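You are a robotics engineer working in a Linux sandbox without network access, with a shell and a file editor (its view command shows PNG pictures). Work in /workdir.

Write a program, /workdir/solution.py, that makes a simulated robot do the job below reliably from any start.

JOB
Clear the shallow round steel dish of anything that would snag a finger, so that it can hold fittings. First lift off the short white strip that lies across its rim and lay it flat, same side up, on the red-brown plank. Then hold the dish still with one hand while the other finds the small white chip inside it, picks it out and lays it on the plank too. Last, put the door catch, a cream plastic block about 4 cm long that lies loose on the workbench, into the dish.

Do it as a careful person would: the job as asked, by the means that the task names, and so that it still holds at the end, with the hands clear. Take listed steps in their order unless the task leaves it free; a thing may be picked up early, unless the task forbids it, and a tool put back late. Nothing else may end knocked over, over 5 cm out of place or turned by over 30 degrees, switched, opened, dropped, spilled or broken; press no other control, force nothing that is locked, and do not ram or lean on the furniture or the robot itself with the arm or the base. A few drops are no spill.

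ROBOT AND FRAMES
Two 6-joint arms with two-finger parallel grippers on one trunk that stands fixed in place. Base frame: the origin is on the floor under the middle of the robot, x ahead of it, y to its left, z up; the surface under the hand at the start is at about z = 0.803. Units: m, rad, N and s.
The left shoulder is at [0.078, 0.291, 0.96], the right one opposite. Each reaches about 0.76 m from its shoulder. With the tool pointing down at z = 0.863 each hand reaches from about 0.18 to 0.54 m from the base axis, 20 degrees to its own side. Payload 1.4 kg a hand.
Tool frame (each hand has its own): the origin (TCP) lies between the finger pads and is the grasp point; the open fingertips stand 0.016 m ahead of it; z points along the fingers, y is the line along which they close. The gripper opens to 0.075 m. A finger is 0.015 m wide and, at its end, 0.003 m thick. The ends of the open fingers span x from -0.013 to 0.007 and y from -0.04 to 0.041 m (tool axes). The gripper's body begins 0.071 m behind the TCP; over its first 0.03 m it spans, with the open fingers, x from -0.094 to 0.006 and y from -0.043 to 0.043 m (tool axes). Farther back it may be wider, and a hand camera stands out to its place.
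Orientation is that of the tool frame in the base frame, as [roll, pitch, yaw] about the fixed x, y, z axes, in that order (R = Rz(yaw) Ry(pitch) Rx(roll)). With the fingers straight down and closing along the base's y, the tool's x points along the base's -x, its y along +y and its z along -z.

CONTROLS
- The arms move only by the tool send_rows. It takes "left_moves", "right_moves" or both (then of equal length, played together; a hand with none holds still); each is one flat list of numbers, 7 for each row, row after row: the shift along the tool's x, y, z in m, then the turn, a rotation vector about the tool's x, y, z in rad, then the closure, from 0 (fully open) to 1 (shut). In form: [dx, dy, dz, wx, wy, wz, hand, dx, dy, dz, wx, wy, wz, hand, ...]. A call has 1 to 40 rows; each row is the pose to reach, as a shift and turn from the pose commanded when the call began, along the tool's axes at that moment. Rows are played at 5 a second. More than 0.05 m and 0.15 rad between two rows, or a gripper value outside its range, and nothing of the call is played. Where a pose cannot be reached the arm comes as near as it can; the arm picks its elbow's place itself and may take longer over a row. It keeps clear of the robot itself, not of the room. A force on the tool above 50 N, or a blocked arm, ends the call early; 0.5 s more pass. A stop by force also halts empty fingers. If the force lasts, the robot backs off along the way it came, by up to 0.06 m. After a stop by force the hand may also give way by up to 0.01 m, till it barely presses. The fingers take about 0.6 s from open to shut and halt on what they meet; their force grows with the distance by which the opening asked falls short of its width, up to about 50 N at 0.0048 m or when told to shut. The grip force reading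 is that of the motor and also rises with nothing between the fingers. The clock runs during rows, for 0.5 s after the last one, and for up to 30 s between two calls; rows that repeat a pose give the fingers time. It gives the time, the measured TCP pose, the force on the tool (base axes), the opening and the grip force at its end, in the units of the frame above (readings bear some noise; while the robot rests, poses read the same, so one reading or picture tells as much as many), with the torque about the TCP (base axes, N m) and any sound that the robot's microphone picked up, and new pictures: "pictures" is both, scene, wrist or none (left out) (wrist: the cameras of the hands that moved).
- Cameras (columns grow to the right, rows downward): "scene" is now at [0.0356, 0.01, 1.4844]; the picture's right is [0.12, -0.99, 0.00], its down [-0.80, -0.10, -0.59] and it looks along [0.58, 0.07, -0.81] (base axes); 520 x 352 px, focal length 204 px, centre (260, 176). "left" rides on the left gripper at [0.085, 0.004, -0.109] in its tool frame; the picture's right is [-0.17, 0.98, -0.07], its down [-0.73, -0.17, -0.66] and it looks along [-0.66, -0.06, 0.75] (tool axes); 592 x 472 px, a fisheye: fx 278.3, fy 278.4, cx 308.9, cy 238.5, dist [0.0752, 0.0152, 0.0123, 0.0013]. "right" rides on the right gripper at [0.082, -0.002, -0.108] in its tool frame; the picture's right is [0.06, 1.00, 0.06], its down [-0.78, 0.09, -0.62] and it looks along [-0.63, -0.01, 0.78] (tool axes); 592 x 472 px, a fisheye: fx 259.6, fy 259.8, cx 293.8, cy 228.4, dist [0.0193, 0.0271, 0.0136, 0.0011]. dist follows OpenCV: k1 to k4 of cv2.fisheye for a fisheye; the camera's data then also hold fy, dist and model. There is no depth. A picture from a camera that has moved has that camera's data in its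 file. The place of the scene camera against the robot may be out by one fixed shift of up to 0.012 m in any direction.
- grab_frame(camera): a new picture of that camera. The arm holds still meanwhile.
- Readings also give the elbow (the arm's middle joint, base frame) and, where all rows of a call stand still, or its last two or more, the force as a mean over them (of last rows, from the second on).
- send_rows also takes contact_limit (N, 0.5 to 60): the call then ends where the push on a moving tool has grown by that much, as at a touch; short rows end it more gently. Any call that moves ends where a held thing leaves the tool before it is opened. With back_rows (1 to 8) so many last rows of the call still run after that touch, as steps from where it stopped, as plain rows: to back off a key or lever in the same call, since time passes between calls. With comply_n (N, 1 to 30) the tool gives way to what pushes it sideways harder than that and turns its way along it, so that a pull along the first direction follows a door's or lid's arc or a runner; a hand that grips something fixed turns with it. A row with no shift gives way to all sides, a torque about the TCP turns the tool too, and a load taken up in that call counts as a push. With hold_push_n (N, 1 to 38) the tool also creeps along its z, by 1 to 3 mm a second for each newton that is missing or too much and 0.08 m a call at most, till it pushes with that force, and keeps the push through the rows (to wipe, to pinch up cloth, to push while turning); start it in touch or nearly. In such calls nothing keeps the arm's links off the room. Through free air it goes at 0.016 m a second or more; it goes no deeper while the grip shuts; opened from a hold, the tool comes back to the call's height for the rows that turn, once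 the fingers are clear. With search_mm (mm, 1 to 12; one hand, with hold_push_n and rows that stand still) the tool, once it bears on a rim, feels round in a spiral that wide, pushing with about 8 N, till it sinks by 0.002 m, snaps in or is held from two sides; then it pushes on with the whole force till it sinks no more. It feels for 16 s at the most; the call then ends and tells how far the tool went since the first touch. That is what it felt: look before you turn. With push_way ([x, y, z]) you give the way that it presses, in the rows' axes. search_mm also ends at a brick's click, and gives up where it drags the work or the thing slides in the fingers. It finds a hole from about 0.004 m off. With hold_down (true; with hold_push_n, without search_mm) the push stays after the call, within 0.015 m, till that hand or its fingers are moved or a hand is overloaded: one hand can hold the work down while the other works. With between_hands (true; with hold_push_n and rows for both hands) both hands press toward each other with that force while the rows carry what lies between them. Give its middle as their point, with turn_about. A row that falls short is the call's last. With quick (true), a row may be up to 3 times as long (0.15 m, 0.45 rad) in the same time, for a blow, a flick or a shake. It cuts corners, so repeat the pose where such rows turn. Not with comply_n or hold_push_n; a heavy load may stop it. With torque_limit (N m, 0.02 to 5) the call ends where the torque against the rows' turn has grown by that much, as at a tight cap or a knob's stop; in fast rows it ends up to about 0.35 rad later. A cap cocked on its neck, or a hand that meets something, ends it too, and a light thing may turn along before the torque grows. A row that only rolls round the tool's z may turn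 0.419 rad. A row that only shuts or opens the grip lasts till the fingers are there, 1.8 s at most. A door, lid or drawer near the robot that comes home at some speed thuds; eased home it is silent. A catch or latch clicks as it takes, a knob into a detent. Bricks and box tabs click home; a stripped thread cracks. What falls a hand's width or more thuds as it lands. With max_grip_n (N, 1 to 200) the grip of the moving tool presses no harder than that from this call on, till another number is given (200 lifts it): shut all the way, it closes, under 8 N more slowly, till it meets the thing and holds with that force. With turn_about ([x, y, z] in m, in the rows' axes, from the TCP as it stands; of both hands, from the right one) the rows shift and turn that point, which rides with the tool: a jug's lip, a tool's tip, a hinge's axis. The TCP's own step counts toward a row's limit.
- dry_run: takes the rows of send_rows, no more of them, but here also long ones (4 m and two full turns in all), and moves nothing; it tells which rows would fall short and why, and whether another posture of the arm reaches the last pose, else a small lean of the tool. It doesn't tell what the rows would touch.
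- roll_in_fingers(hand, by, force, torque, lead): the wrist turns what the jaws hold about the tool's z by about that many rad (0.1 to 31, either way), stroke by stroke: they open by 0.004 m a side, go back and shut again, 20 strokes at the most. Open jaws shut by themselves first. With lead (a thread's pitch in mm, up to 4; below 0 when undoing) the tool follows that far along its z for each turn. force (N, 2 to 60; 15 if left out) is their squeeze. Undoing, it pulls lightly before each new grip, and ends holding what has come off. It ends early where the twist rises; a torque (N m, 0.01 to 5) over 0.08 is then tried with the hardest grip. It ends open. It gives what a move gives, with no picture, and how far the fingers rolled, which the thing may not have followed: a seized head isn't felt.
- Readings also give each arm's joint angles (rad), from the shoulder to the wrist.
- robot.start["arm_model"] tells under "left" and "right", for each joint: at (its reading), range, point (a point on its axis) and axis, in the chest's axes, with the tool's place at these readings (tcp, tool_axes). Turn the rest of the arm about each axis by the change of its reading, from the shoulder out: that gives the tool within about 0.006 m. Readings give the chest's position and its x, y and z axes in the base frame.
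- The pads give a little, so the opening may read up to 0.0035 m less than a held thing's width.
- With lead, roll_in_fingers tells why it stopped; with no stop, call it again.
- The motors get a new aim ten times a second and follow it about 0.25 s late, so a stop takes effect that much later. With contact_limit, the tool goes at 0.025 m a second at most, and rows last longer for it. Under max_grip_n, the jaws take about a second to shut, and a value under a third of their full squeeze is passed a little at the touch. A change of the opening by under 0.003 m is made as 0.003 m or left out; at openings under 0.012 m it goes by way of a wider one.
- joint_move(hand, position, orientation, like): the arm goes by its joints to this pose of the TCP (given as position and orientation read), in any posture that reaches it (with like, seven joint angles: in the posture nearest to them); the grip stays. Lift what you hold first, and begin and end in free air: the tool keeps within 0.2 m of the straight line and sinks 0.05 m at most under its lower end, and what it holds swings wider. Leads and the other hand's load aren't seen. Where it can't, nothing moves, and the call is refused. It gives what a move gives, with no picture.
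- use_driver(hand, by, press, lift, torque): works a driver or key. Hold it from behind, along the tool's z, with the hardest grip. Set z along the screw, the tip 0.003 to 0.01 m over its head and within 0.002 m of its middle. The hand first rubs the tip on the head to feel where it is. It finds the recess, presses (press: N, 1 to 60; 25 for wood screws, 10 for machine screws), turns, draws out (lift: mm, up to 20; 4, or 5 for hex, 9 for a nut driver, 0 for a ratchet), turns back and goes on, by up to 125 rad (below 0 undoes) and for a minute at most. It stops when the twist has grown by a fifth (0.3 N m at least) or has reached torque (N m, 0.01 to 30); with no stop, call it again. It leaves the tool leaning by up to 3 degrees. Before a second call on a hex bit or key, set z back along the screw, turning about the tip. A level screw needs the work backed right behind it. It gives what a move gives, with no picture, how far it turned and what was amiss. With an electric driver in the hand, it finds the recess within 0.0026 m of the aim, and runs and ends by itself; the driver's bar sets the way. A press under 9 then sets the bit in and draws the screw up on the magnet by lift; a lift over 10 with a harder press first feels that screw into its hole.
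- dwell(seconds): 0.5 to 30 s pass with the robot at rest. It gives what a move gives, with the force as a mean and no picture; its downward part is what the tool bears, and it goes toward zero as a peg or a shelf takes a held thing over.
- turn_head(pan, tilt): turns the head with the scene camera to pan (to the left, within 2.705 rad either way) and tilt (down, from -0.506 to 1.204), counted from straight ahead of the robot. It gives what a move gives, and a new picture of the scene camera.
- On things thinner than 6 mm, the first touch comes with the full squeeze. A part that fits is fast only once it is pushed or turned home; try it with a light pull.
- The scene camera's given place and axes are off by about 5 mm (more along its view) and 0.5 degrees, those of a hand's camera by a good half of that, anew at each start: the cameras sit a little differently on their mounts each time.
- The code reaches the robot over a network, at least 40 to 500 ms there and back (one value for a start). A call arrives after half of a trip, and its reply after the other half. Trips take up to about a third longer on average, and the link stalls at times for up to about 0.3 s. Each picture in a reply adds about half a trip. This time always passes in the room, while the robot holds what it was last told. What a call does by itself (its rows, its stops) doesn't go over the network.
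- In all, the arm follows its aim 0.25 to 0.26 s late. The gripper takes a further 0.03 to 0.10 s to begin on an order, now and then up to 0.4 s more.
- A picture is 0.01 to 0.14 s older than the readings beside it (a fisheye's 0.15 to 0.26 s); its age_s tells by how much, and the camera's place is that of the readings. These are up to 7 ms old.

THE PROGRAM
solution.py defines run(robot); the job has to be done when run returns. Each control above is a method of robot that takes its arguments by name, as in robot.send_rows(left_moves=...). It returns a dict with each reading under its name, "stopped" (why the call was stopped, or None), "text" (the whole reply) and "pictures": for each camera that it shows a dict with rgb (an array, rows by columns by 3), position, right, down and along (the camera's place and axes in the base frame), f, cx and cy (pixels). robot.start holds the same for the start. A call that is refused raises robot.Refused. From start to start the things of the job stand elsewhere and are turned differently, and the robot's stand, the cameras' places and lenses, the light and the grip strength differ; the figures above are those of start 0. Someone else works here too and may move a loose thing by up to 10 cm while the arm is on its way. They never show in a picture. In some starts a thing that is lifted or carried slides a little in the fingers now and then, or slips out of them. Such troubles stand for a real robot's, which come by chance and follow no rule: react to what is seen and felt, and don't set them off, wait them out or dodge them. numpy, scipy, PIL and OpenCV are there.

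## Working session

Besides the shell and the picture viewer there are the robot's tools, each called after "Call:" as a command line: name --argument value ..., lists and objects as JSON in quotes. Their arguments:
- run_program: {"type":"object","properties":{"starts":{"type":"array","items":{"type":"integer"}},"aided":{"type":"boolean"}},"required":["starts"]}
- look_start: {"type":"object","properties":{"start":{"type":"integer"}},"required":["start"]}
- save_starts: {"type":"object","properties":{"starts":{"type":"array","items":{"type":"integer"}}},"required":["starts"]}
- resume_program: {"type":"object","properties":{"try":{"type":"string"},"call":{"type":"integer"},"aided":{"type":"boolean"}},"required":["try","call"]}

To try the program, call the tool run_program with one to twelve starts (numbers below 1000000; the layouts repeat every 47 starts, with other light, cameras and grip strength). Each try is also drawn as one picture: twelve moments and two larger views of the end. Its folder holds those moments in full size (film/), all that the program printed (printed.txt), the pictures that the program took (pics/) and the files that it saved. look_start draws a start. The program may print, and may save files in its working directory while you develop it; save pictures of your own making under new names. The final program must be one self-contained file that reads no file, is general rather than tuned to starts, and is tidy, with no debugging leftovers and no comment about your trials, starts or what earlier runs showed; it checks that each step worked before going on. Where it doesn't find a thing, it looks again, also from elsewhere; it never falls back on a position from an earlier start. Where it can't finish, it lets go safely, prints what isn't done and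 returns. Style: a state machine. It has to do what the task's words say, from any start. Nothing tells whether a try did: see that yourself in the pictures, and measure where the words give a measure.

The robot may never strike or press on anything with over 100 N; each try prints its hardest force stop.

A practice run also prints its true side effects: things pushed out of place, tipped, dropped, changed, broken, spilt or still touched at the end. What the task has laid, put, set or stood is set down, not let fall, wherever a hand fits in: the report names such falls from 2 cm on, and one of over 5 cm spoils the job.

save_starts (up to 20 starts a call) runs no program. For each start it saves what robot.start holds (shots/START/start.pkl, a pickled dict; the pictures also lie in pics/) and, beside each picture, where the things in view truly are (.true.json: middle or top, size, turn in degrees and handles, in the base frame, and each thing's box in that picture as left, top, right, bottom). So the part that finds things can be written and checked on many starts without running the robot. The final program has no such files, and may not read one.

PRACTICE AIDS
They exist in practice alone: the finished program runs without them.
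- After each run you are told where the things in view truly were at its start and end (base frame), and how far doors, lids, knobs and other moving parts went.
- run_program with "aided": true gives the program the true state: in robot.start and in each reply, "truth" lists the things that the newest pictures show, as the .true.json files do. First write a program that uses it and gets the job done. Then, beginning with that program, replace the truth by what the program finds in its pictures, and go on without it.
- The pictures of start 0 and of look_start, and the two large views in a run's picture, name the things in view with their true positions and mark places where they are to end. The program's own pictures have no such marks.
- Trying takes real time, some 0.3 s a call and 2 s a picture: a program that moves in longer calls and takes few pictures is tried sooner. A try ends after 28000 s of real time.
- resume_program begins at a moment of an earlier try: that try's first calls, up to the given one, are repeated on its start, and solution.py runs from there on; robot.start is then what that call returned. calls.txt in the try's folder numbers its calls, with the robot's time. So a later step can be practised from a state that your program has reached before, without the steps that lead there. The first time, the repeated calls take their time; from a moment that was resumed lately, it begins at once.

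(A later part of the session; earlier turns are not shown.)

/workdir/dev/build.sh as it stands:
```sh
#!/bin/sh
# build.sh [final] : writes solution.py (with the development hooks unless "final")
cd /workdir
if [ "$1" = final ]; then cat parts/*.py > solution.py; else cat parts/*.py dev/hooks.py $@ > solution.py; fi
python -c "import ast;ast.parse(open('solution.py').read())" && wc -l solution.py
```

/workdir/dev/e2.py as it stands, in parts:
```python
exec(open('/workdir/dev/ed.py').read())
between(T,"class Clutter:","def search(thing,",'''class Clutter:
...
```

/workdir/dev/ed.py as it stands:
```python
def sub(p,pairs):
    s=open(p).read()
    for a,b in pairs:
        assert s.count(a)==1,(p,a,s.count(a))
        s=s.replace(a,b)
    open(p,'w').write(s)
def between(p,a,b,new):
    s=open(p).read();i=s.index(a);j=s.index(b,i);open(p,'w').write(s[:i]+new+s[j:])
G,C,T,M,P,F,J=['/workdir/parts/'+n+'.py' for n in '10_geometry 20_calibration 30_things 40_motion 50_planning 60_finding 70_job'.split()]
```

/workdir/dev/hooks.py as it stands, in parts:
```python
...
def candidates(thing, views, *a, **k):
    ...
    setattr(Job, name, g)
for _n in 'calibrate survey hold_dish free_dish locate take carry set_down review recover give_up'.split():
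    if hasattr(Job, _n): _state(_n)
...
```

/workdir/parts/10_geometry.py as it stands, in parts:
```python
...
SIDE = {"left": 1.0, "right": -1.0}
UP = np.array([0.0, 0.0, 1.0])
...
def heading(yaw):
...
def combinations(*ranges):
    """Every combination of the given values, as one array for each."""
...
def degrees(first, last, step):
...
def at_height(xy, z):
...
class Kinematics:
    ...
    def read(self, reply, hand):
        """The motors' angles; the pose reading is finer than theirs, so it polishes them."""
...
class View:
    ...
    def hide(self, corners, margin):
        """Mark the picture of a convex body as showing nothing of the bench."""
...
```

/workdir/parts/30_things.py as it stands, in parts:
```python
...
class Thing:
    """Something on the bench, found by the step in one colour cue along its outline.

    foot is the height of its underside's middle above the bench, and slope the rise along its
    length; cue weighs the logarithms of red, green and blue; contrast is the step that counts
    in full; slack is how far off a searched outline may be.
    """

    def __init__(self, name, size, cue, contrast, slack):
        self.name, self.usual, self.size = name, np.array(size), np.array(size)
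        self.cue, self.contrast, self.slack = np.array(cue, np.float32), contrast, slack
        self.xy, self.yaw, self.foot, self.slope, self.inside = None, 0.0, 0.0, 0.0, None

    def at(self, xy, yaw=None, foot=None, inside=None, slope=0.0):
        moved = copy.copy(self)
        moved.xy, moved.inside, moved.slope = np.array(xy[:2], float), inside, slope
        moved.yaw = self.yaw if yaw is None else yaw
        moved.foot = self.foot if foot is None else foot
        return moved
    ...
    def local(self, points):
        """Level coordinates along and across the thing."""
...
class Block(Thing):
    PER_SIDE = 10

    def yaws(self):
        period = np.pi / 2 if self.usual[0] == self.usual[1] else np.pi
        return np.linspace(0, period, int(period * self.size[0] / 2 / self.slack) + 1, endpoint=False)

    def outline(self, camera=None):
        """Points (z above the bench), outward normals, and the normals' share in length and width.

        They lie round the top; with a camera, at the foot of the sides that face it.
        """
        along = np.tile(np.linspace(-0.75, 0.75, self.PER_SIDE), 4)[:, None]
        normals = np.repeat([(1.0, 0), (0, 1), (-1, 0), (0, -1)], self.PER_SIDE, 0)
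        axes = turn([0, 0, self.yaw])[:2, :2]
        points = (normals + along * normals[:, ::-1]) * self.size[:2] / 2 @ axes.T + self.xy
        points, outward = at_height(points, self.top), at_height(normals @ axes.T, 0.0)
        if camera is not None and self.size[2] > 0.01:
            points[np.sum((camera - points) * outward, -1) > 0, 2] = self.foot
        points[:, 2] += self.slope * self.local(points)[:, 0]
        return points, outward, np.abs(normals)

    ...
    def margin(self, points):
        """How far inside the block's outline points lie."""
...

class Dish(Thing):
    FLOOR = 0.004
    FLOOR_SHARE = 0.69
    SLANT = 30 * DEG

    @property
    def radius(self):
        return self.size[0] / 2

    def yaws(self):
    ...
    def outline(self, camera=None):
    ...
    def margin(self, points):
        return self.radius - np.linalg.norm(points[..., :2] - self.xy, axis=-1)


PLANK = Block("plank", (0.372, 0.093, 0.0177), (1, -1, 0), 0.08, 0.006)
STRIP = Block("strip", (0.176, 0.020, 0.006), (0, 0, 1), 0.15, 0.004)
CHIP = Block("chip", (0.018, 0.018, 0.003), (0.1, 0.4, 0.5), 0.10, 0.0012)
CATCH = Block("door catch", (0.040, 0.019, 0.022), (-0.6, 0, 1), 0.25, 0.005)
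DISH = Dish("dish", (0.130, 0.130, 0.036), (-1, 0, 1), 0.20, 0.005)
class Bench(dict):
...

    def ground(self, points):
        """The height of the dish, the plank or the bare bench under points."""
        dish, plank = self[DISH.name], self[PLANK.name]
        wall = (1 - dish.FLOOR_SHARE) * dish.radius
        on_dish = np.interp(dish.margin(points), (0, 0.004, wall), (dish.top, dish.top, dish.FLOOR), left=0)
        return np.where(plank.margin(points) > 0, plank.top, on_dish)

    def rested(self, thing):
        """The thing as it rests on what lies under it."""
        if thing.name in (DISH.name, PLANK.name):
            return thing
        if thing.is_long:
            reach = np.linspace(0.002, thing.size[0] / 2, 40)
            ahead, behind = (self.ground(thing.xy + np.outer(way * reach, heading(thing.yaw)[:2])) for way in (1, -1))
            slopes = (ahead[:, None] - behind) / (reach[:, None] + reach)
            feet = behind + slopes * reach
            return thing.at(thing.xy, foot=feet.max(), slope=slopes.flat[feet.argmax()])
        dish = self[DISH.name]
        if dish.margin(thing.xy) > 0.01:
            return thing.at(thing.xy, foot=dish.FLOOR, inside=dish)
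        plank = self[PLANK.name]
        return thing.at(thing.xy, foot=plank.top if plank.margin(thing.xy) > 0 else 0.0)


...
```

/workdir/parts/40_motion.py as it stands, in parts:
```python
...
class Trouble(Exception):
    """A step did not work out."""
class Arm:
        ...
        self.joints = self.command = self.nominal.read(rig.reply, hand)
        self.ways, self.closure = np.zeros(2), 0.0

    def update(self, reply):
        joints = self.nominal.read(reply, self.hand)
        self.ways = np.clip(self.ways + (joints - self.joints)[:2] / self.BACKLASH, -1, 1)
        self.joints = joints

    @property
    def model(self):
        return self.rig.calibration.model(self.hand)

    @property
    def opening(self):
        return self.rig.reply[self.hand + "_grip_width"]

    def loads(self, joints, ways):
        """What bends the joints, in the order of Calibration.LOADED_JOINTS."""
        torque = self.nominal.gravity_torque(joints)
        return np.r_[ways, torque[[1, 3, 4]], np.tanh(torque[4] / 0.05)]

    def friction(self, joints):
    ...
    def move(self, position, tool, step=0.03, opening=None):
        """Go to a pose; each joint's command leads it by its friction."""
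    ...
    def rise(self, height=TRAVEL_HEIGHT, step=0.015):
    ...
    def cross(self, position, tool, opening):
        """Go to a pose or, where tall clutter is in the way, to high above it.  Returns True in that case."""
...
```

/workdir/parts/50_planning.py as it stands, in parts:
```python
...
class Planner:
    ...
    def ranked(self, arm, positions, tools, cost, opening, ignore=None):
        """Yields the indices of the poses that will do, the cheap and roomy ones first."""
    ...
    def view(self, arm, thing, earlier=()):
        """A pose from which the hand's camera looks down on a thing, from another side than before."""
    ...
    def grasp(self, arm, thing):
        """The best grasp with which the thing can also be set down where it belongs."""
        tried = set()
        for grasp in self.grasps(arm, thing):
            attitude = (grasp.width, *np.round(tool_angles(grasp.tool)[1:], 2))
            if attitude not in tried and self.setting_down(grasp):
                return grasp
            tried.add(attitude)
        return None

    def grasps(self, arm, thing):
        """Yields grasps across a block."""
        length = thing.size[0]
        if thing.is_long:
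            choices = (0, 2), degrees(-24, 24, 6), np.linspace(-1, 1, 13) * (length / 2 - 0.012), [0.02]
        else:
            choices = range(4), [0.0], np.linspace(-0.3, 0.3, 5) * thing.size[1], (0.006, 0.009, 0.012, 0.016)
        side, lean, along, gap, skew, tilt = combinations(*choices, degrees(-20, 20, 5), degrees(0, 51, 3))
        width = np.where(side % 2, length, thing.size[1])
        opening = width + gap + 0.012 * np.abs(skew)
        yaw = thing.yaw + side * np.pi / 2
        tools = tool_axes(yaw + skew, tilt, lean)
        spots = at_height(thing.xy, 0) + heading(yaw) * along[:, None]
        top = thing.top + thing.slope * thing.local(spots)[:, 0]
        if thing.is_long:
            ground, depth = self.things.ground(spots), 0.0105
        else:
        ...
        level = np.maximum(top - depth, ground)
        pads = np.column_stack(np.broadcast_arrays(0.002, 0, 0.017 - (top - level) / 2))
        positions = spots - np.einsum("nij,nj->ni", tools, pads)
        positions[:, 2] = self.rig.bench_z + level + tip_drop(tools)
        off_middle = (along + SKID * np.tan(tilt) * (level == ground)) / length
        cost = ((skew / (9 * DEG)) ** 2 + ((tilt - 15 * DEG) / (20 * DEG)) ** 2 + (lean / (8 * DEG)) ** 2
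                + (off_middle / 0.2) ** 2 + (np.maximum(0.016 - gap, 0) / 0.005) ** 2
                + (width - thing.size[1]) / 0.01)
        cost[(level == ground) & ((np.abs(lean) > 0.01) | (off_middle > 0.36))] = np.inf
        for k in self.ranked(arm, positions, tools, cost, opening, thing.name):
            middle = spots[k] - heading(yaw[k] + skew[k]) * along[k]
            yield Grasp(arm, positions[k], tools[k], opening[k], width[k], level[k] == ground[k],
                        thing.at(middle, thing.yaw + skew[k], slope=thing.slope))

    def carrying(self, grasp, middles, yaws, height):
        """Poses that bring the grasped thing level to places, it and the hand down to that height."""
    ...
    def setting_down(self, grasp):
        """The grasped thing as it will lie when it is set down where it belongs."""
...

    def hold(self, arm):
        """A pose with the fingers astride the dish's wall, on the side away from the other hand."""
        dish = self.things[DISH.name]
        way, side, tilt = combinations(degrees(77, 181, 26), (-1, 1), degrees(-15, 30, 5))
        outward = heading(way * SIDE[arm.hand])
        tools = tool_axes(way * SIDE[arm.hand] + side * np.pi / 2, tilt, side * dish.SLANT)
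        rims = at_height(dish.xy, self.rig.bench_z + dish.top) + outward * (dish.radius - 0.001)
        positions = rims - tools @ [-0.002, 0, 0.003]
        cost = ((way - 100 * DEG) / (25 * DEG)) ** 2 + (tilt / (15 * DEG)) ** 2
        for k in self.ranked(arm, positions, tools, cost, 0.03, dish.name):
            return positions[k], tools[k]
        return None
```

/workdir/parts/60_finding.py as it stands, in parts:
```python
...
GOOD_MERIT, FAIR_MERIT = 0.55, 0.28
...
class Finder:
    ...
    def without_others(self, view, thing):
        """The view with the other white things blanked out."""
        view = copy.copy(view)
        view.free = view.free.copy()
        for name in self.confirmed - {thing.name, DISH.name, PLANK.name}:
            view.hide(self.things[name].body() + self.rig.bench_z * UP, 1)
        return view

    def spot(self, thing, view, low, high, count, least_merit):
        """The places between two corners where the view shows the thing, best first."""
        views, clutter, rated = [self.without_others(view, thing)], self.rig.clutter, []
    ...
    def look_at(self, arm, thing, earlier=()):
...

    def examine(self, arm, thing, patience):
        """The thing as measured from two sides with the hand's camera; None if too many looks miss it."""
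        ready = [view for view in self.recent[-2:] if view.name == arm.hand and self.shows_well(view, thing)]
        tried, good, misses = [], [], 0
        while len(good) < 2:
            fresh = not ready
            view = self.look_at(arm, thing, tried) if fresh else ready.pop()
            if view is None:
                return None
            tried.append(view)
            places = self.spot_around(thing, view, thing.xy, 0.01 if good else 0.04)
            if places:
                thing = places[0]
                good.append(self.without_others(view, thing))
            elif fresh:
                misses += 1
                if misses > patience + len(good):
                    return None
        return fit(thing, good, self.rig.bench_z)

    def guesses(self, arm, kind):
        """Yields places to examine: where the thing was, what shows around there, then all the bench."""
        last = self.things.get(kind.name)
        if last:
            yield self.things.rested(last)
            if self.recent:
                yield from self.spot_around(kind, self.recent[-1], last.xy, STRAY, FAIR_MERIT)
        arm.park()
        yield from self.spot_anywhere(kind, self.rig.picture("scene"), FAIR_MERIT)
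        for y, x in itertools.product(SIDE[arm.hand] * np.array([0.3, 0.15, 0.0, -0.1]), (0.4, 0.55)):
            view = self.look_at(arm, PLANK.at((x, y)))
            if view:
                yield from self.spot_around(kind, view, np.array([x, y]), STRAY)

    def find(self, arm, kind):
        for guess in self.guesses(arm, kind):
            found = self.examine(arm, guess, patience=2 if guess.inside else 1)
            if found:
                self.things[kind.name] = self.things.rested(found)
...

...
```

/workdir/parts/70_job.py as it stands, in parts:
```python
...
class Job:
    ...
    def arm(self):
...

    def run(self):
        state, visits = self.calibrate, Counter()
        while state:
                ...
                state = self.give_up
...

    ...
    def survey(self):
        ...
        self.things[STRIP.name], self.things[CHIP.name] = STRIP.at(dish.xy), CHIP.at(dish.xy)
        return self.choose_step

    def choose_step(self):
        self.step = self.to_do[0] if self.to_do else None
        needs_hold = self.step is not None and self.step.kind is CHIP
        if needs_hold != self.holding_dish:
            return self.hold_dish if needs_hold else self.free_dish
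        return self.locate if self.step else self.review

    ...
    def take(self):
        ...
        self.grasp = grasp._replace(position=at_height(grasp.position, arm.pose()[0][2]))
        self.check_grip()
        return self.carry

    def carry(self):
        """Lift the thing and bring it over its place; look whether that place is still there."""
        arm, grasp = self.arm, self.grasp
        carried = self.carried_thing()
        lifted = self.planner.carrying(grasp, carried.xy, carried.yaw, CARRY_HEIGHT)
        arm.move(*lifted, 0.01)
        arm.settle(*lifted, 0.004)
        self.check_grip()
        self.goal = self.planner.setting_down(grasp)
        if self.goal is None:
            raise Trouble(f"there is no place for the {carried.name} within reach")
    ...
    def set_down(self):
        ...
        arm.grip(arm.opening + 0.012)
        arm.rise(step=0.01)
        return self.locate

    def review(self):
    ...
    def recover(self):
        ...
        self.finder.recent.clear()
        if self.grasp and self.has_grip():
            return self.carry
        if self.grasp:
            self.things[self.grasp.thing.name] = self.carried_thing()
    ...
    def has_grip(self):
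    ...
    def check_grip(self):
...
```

View /workdir/view/s39.png

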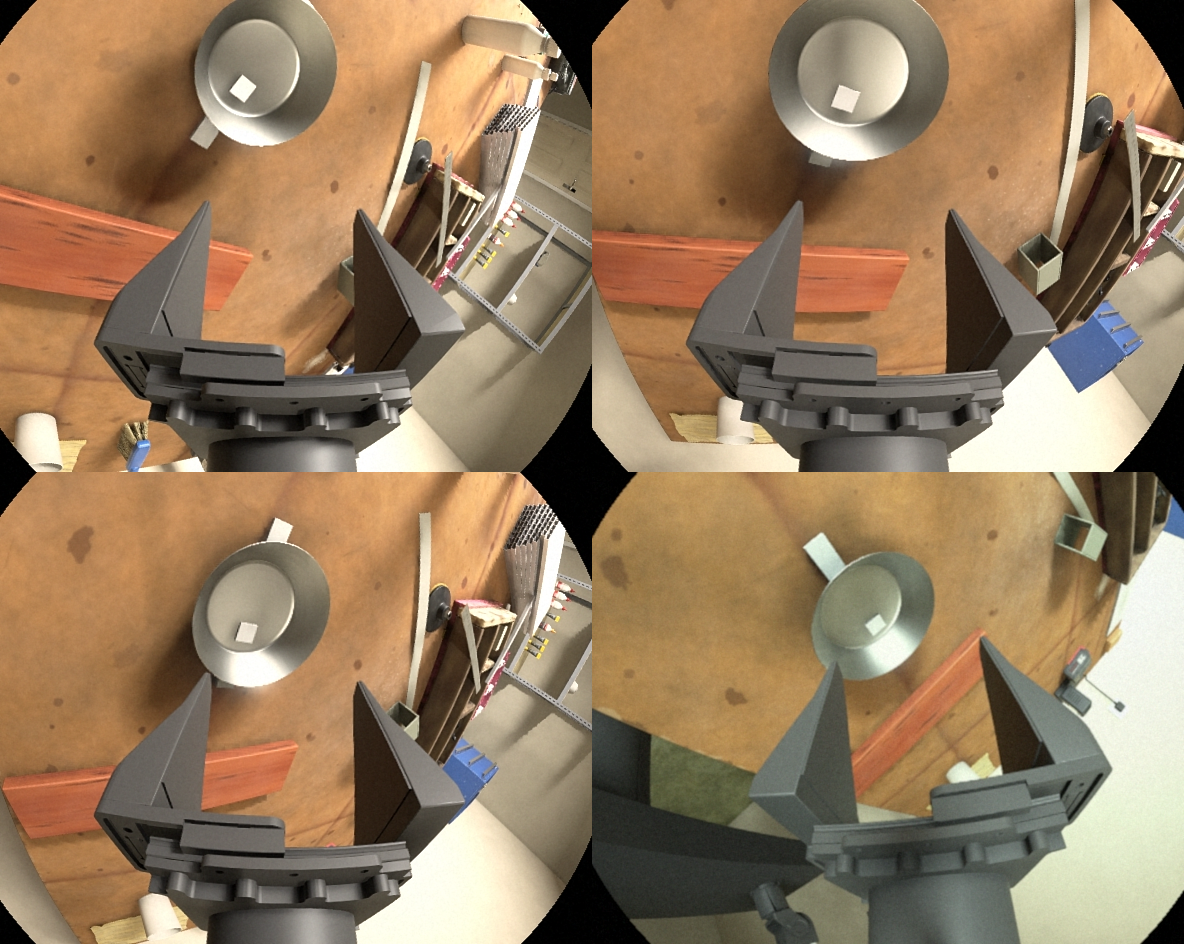

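```bash
cd /workdir && cp -r parts dev/parts_021 && cat > /tmp/e.py <<'EOF'
exec(open('/workdir/dev/ed.py').read())
sub(T,[('''    in full; slack is how far off a searched outline may be.
    """

''','''    in full; slack is how far off a searched outline may be.
    """

    under_dish = False

'''),
('''    PER_SIDE = 10
''','''    PER_SIDE = 10
    ALONG_SIDES = np.tile(np.linspace(-0.75, 0.75, PER_SIDE), 4)
'''),
('''        along = np.tile(np.linspace(-0.75, 0.75, self.PER_SIDE), 4)[:, None]
''','''        along = self.ALONG_SIDES[:, None]
'''),
('''class Dish(Thing):
''','''class CoveredBlock(Block):
    """A block on which the dish stands, so that only its ends show."""

    under_dish = True
    NEAR_END = np.linspace(0.78, 0.92, Block.PER_SIDE // 2)
    ALONG_SIDES = np.tile(np.r_[Block.ALONG_SIDES[:Block.PER_SIDE], -NEAR_END, NEAR_END], 2)


class Dish(Thing):
'''),
('''        return self.radius - np.linalg.norm(points[..., :2] - self.xy, axis=-1)
''','''        return self.radius - np.linalg.norm(points[..., :2] - self.xy, axis=-1)

    def body(self):
        """Points round the rim and the foot (z above the bench)."""
        rim, outward, _ = self.outline()
        return np.vstack([rim, at_height(self.xy, self.foot) + outward * self.FLOOR_SHARE * self.radius])
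'''),
('''CHIP = Block(''','''COVERED_STRIP = CoveredBlock(STRIP.name, STRIP.size, STRIP.cue, STRIP.contrast, 0.003)
CHIP = Block('''),
('''        wall = (1 - dish.FLOOR_SHARE) * dish.radius
        on_dish = np.interp(dish.margin(points), (0, 0.004, wall), (dish.top, dish.top, dish.FLOOR), left=0)
''','''        wall, floor = (1 - dish.FLOOR_SHARE) * dish.radius, dish.foot + dish.FLOOR
        on_dish = np.interp(dish.margin(points), (0, 0.004, wall), (dish.top, dish.top, floor), left=0)
'''),
('''    def ground(self, points):''','''    @property
    def strip_is_covered(self):
        return self.get(STRIP.name, STRIP).under_dish

    def ground(self, points):'''),
('''        if thing.name in (DISH.name, PLANK.name):
            return thing
''','''        if thing.name == DISH.name:
            return thing.at(thing.xy, foot=STRIP.top if self.strip_is_covered else 0.0)
        if thing.name == PLANK.name or thing.under_dish:
            return thing
''')])
sub(P,[('''        tried = set()
''','''        tried, goal = set(), self.drawing_out if thing.under_dish else self.setting_down
'''),
('if attitude not in tried and self.setting_down(grasp):','if attitude not in tried and goal(grasp):'),
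('''        side, lean, along, gap, skew, tilt = combinations(*choices, degrees(-20, 20, 5), degrees(0, 51, 3))
''','''        tilts = degrees(-21 if thing.under_dish else 0, 51, 3)
        side, lean, along, gap, skew, tilt = combinations(*choices, degrees(-20, 20, 5), tilts)
'''),
('''        cost[(level == ground) & ((np.abs(lean) > 0.01) | (off_middle > 0.36))] = np.inf
''','''        misses = (np.abs(lean) > 0.01) | ((0.5 - off_middle) * length < 0.0025) | (ground > top - 0.002)
        cost[(level == ground) & misses] = np.inf
'''),
('''    def hold(self, arm):''','''    def drawing_out(self, grasp):
        """The grasped strip as it will lie once it is drawn out from under the dish."""
        strip, dish = grasp.thing, self.things[DISH.name]
        side, along = combinations((-1, 1), (0.01, 0.02, 0.03))
        outward = np.sign(strip.local(grasp.position)[0]) * heading(strip.yaw)
        middles = (at_height(strip.xy, 0) + np.outer(along, outward)
                   + np.outer(side * (dish.radius + 0.04), np.cross(UP, outward)))
        positions, tools = self.carrying(grasp, middles, np.full(len(side), strip.yaw), 0.0)
        for k in self.ranked(grasp.arm, positions, tools, 50 * (middles[:, 0] - along), grasp.opening, strip.name):
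            goal = STRIP.at(middles[k], strip.yaw)
            if self.things.ground(goal.body()).max() == 0:
                return goal
        return None

    def hold(self, arm):''')])
sub(F,[('''        """The view with the other white things blanked out."""''','''        """The view with the other white things blanked out, and the dish if it stands on the thing."""'''),
('''            view.hide(self.things[name].body() + self.rig.bench_z * UP, 1)
''','''            view.hide(self.things[name].body() + self.rig.bench_z * UP, 1)
        if thing.under_dish:
            dish = self.things[DISH.name]
            view.hide(dish.at(dish.xy, foot=thing.top).body() + self.rig.bench_z * UP, 1)
'''),
('''    def examine(self, arm, thing, patience):''','''    def examine(self, arm, thing):'''),
('''        tried, good, misses = [], [], 0
''','''        tried, good, misses, patience = [], [], 0, 2 if thing.inside else 1
'''),
('''    def guesses(self, arm, kind):''','''    def examine_ends(self, arm, strip):
        """The strip under the dish, as measured by its ends in views from all round; or None."""
        spots = strip.xy + heading(SIDE[arm.hand] * degrees(180, 450, 90))[:, :2] * strip.size[0] / 2
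        looks = [self.look_at(arm, CHIP.at(spot)) for spot in spots]
        views = [self.without_others(view, strip) for view in looks if view]
        if not views:
            return None
        merit, found = candidates(strip, views, self.rig.bench_z, strip.xy - 0.015, strip.xy + 0.015, 1)[0]
        return found if merit > GOOD_MERIT else None

    def guesses(self, arm, kind):'''),
('''            yield self.things.rested(last)
''','''            yield self.things.rested(last)
            if kind is STRIP and self.things[DISH.name].margin(last.xy) > 0:
                yield COVERED_STRIP.at(self.things[DISH.name].xy)
'''),
('''            found = self.examine(arm, guess, patience=2 if guess.inside else 1)
''','''            found = self.examine_ends(arm, guess) if guess.under_dish else self.examine(arm, guess)
''')])
sub(J,[('''    def run(self):
        state''','''    @property
    def needs_hold(self):
        return self.step is not None and (self.step.kind is CHIP or self.things.strip_is_covered)

    def run(self):
        state'''),
('''        needs_hold = self.step is not None and self.step.kind is CHIP
        if needs_hold != self.holding_dish:
            return self.hold_dish if needs_hold else self.free_dish
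''','''        if self.needs_hold != self.holding_dish:
            return self.hold_dish if self.needs_hold else self.free_dish
'''),
('''            return self.choose_step
        return self.take
''','''            return self.choose_step
        return self.take if self.needs_hold == self.holding_dish else self.choose_step
'''),
('''        self.check_grip()
        return self.carry

''','''        self.check_grip()
        return self.draw_out if thing.under_dish else self.carry

    def draw_out(self):
        """Slide a strip on which the dish stands out from under it, to be taken anew by its middle."""
        self.goal = self.planner.drawing_out(self.grasp)
        if self.goal is None:
            raise Trouble("there is no room to draw the strip out")
        self.arm.move(*self.planner.carrying(self.grasp, self.goal.xy, self.goal.yaw, 0.002), 0.005)
        self.check_grip()
        return self.set_down

'''),
('''        arm.rise(step=0.01)
        return self.locate
''','''        arm.rise(step=0.01)
        return self.choose_step
'''),
('''        if self.grasp and self.has_grip():
            return self.carry
''','''        if self.grasp and self.has_grip():
            return self.draw_out if self.grasp.thing.under_dish else self.carry
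''')])
sub('/workdir/dev/hooks.py',[('take carry set_down','take draw_out carry set_down')])
EOF
python /tmp/e.py && dev/build.sh
```

```text
1890 solution.py
```

Call:
run_program --starts '[39,86]' --aided true

```text
start 39: the program ran to its end; ended at 594 s after 251 calls; force stops 0; side effects: none; picture: runs/023_start39/film.png
truly, at the start (base frame, m): short trim strip middle [0.524, 0.02, 0.804], turned 96.0 degrees; hardwood plank middle [0.501, -0.211, 0.81], turned 12.0 degrees; steel parts dish middle [0.524, 0.02, 0.824], turned 96.0 degrees; plastic chip middle [0.526, -0.003, 0.812], turned 96.0 degrees; door catch middle [0.529, 0.244, 0.813], turned -152.0 degrees
truly, at the end (base frame, m): short trim strip middle [0.496, -0.212, 0.821], turned 12.0 degrees; hardwood plank middle [0.501, -0.211, 0.81], turned 12.0 degrees; steel parts dish middle [0.523, 0.023, 0.818], turned 95.0 degrees; plastic chip middle [0.623, -0.186, 0.82], turned 26.0 degrees; door catch middle [0.514, 0.035, 0.816], turned -119.0 degrees; screw tub middle [0.539, -0.585, 0.844], turned 80.0 degrees
truly, parts that move: blower trigger slides from 0 (shut) to 7 (open) mm: -0 at the start, -0 to -0 on the way, -0 at the end; spray button slides from 0 (shut) to 4 (open) mm: -0 at the start, -0 to -0 on the way, -0 at the end
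take: the door catch is no longer where it was
Done: the strip and the chip lie on the plank, the door catch in the dish.

start 86: the program ran to its end; ended at 562 s after 230 calls; force stops 0; side effects: none; picture: runs/023_start86/film.png
truly, at the start (base frame, m): short trim strip middle [0.524, 0.02, 0.804], turned 96.0 degrees; hardwood plank middle [0.501, -0.211, 0.81], turned 12.0 degrees; steel parts dish middle [0.524, 0.02, 0.824], turned 96.0 degrees; plastic chip middle [0.526, -0.003, 0.812], turned 96.0 degrees; door catch middle [0.529, 0.244, 0.813], turned -152.0 degrees
truly, at the end (base frame, m): short trim strip middle [0.5, -0.21, 0.821], turned 11.0 degrees; hardwood plank middle [0.501, -0.211, 0.81], turned 12.0 degrees; steel parts dish middle [0.521, 0.023, 0.818], turned 95.0 degrees; plastic chip middle [0.377, -0.237, 0.82], turned 41.0 degrees; door catch middle [0.519, 0.029, 0.816], turned -120.0 degrees; screw tub middle [0.538, -0.585, 0.844], turned 80.0 degrees
truly, parts that move: blower trigger slides from 0 (shut) to 7 (open) mm: -0 at the start, -0 to -0 on the way, -0 at the end; spray button slides from 0 (shut) to 4 (open) mm: -0 at the start, -0 to -0 on the way, -0 at the end
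Done: the strip and the chip lie on the plank, the door catch in the dish.
```

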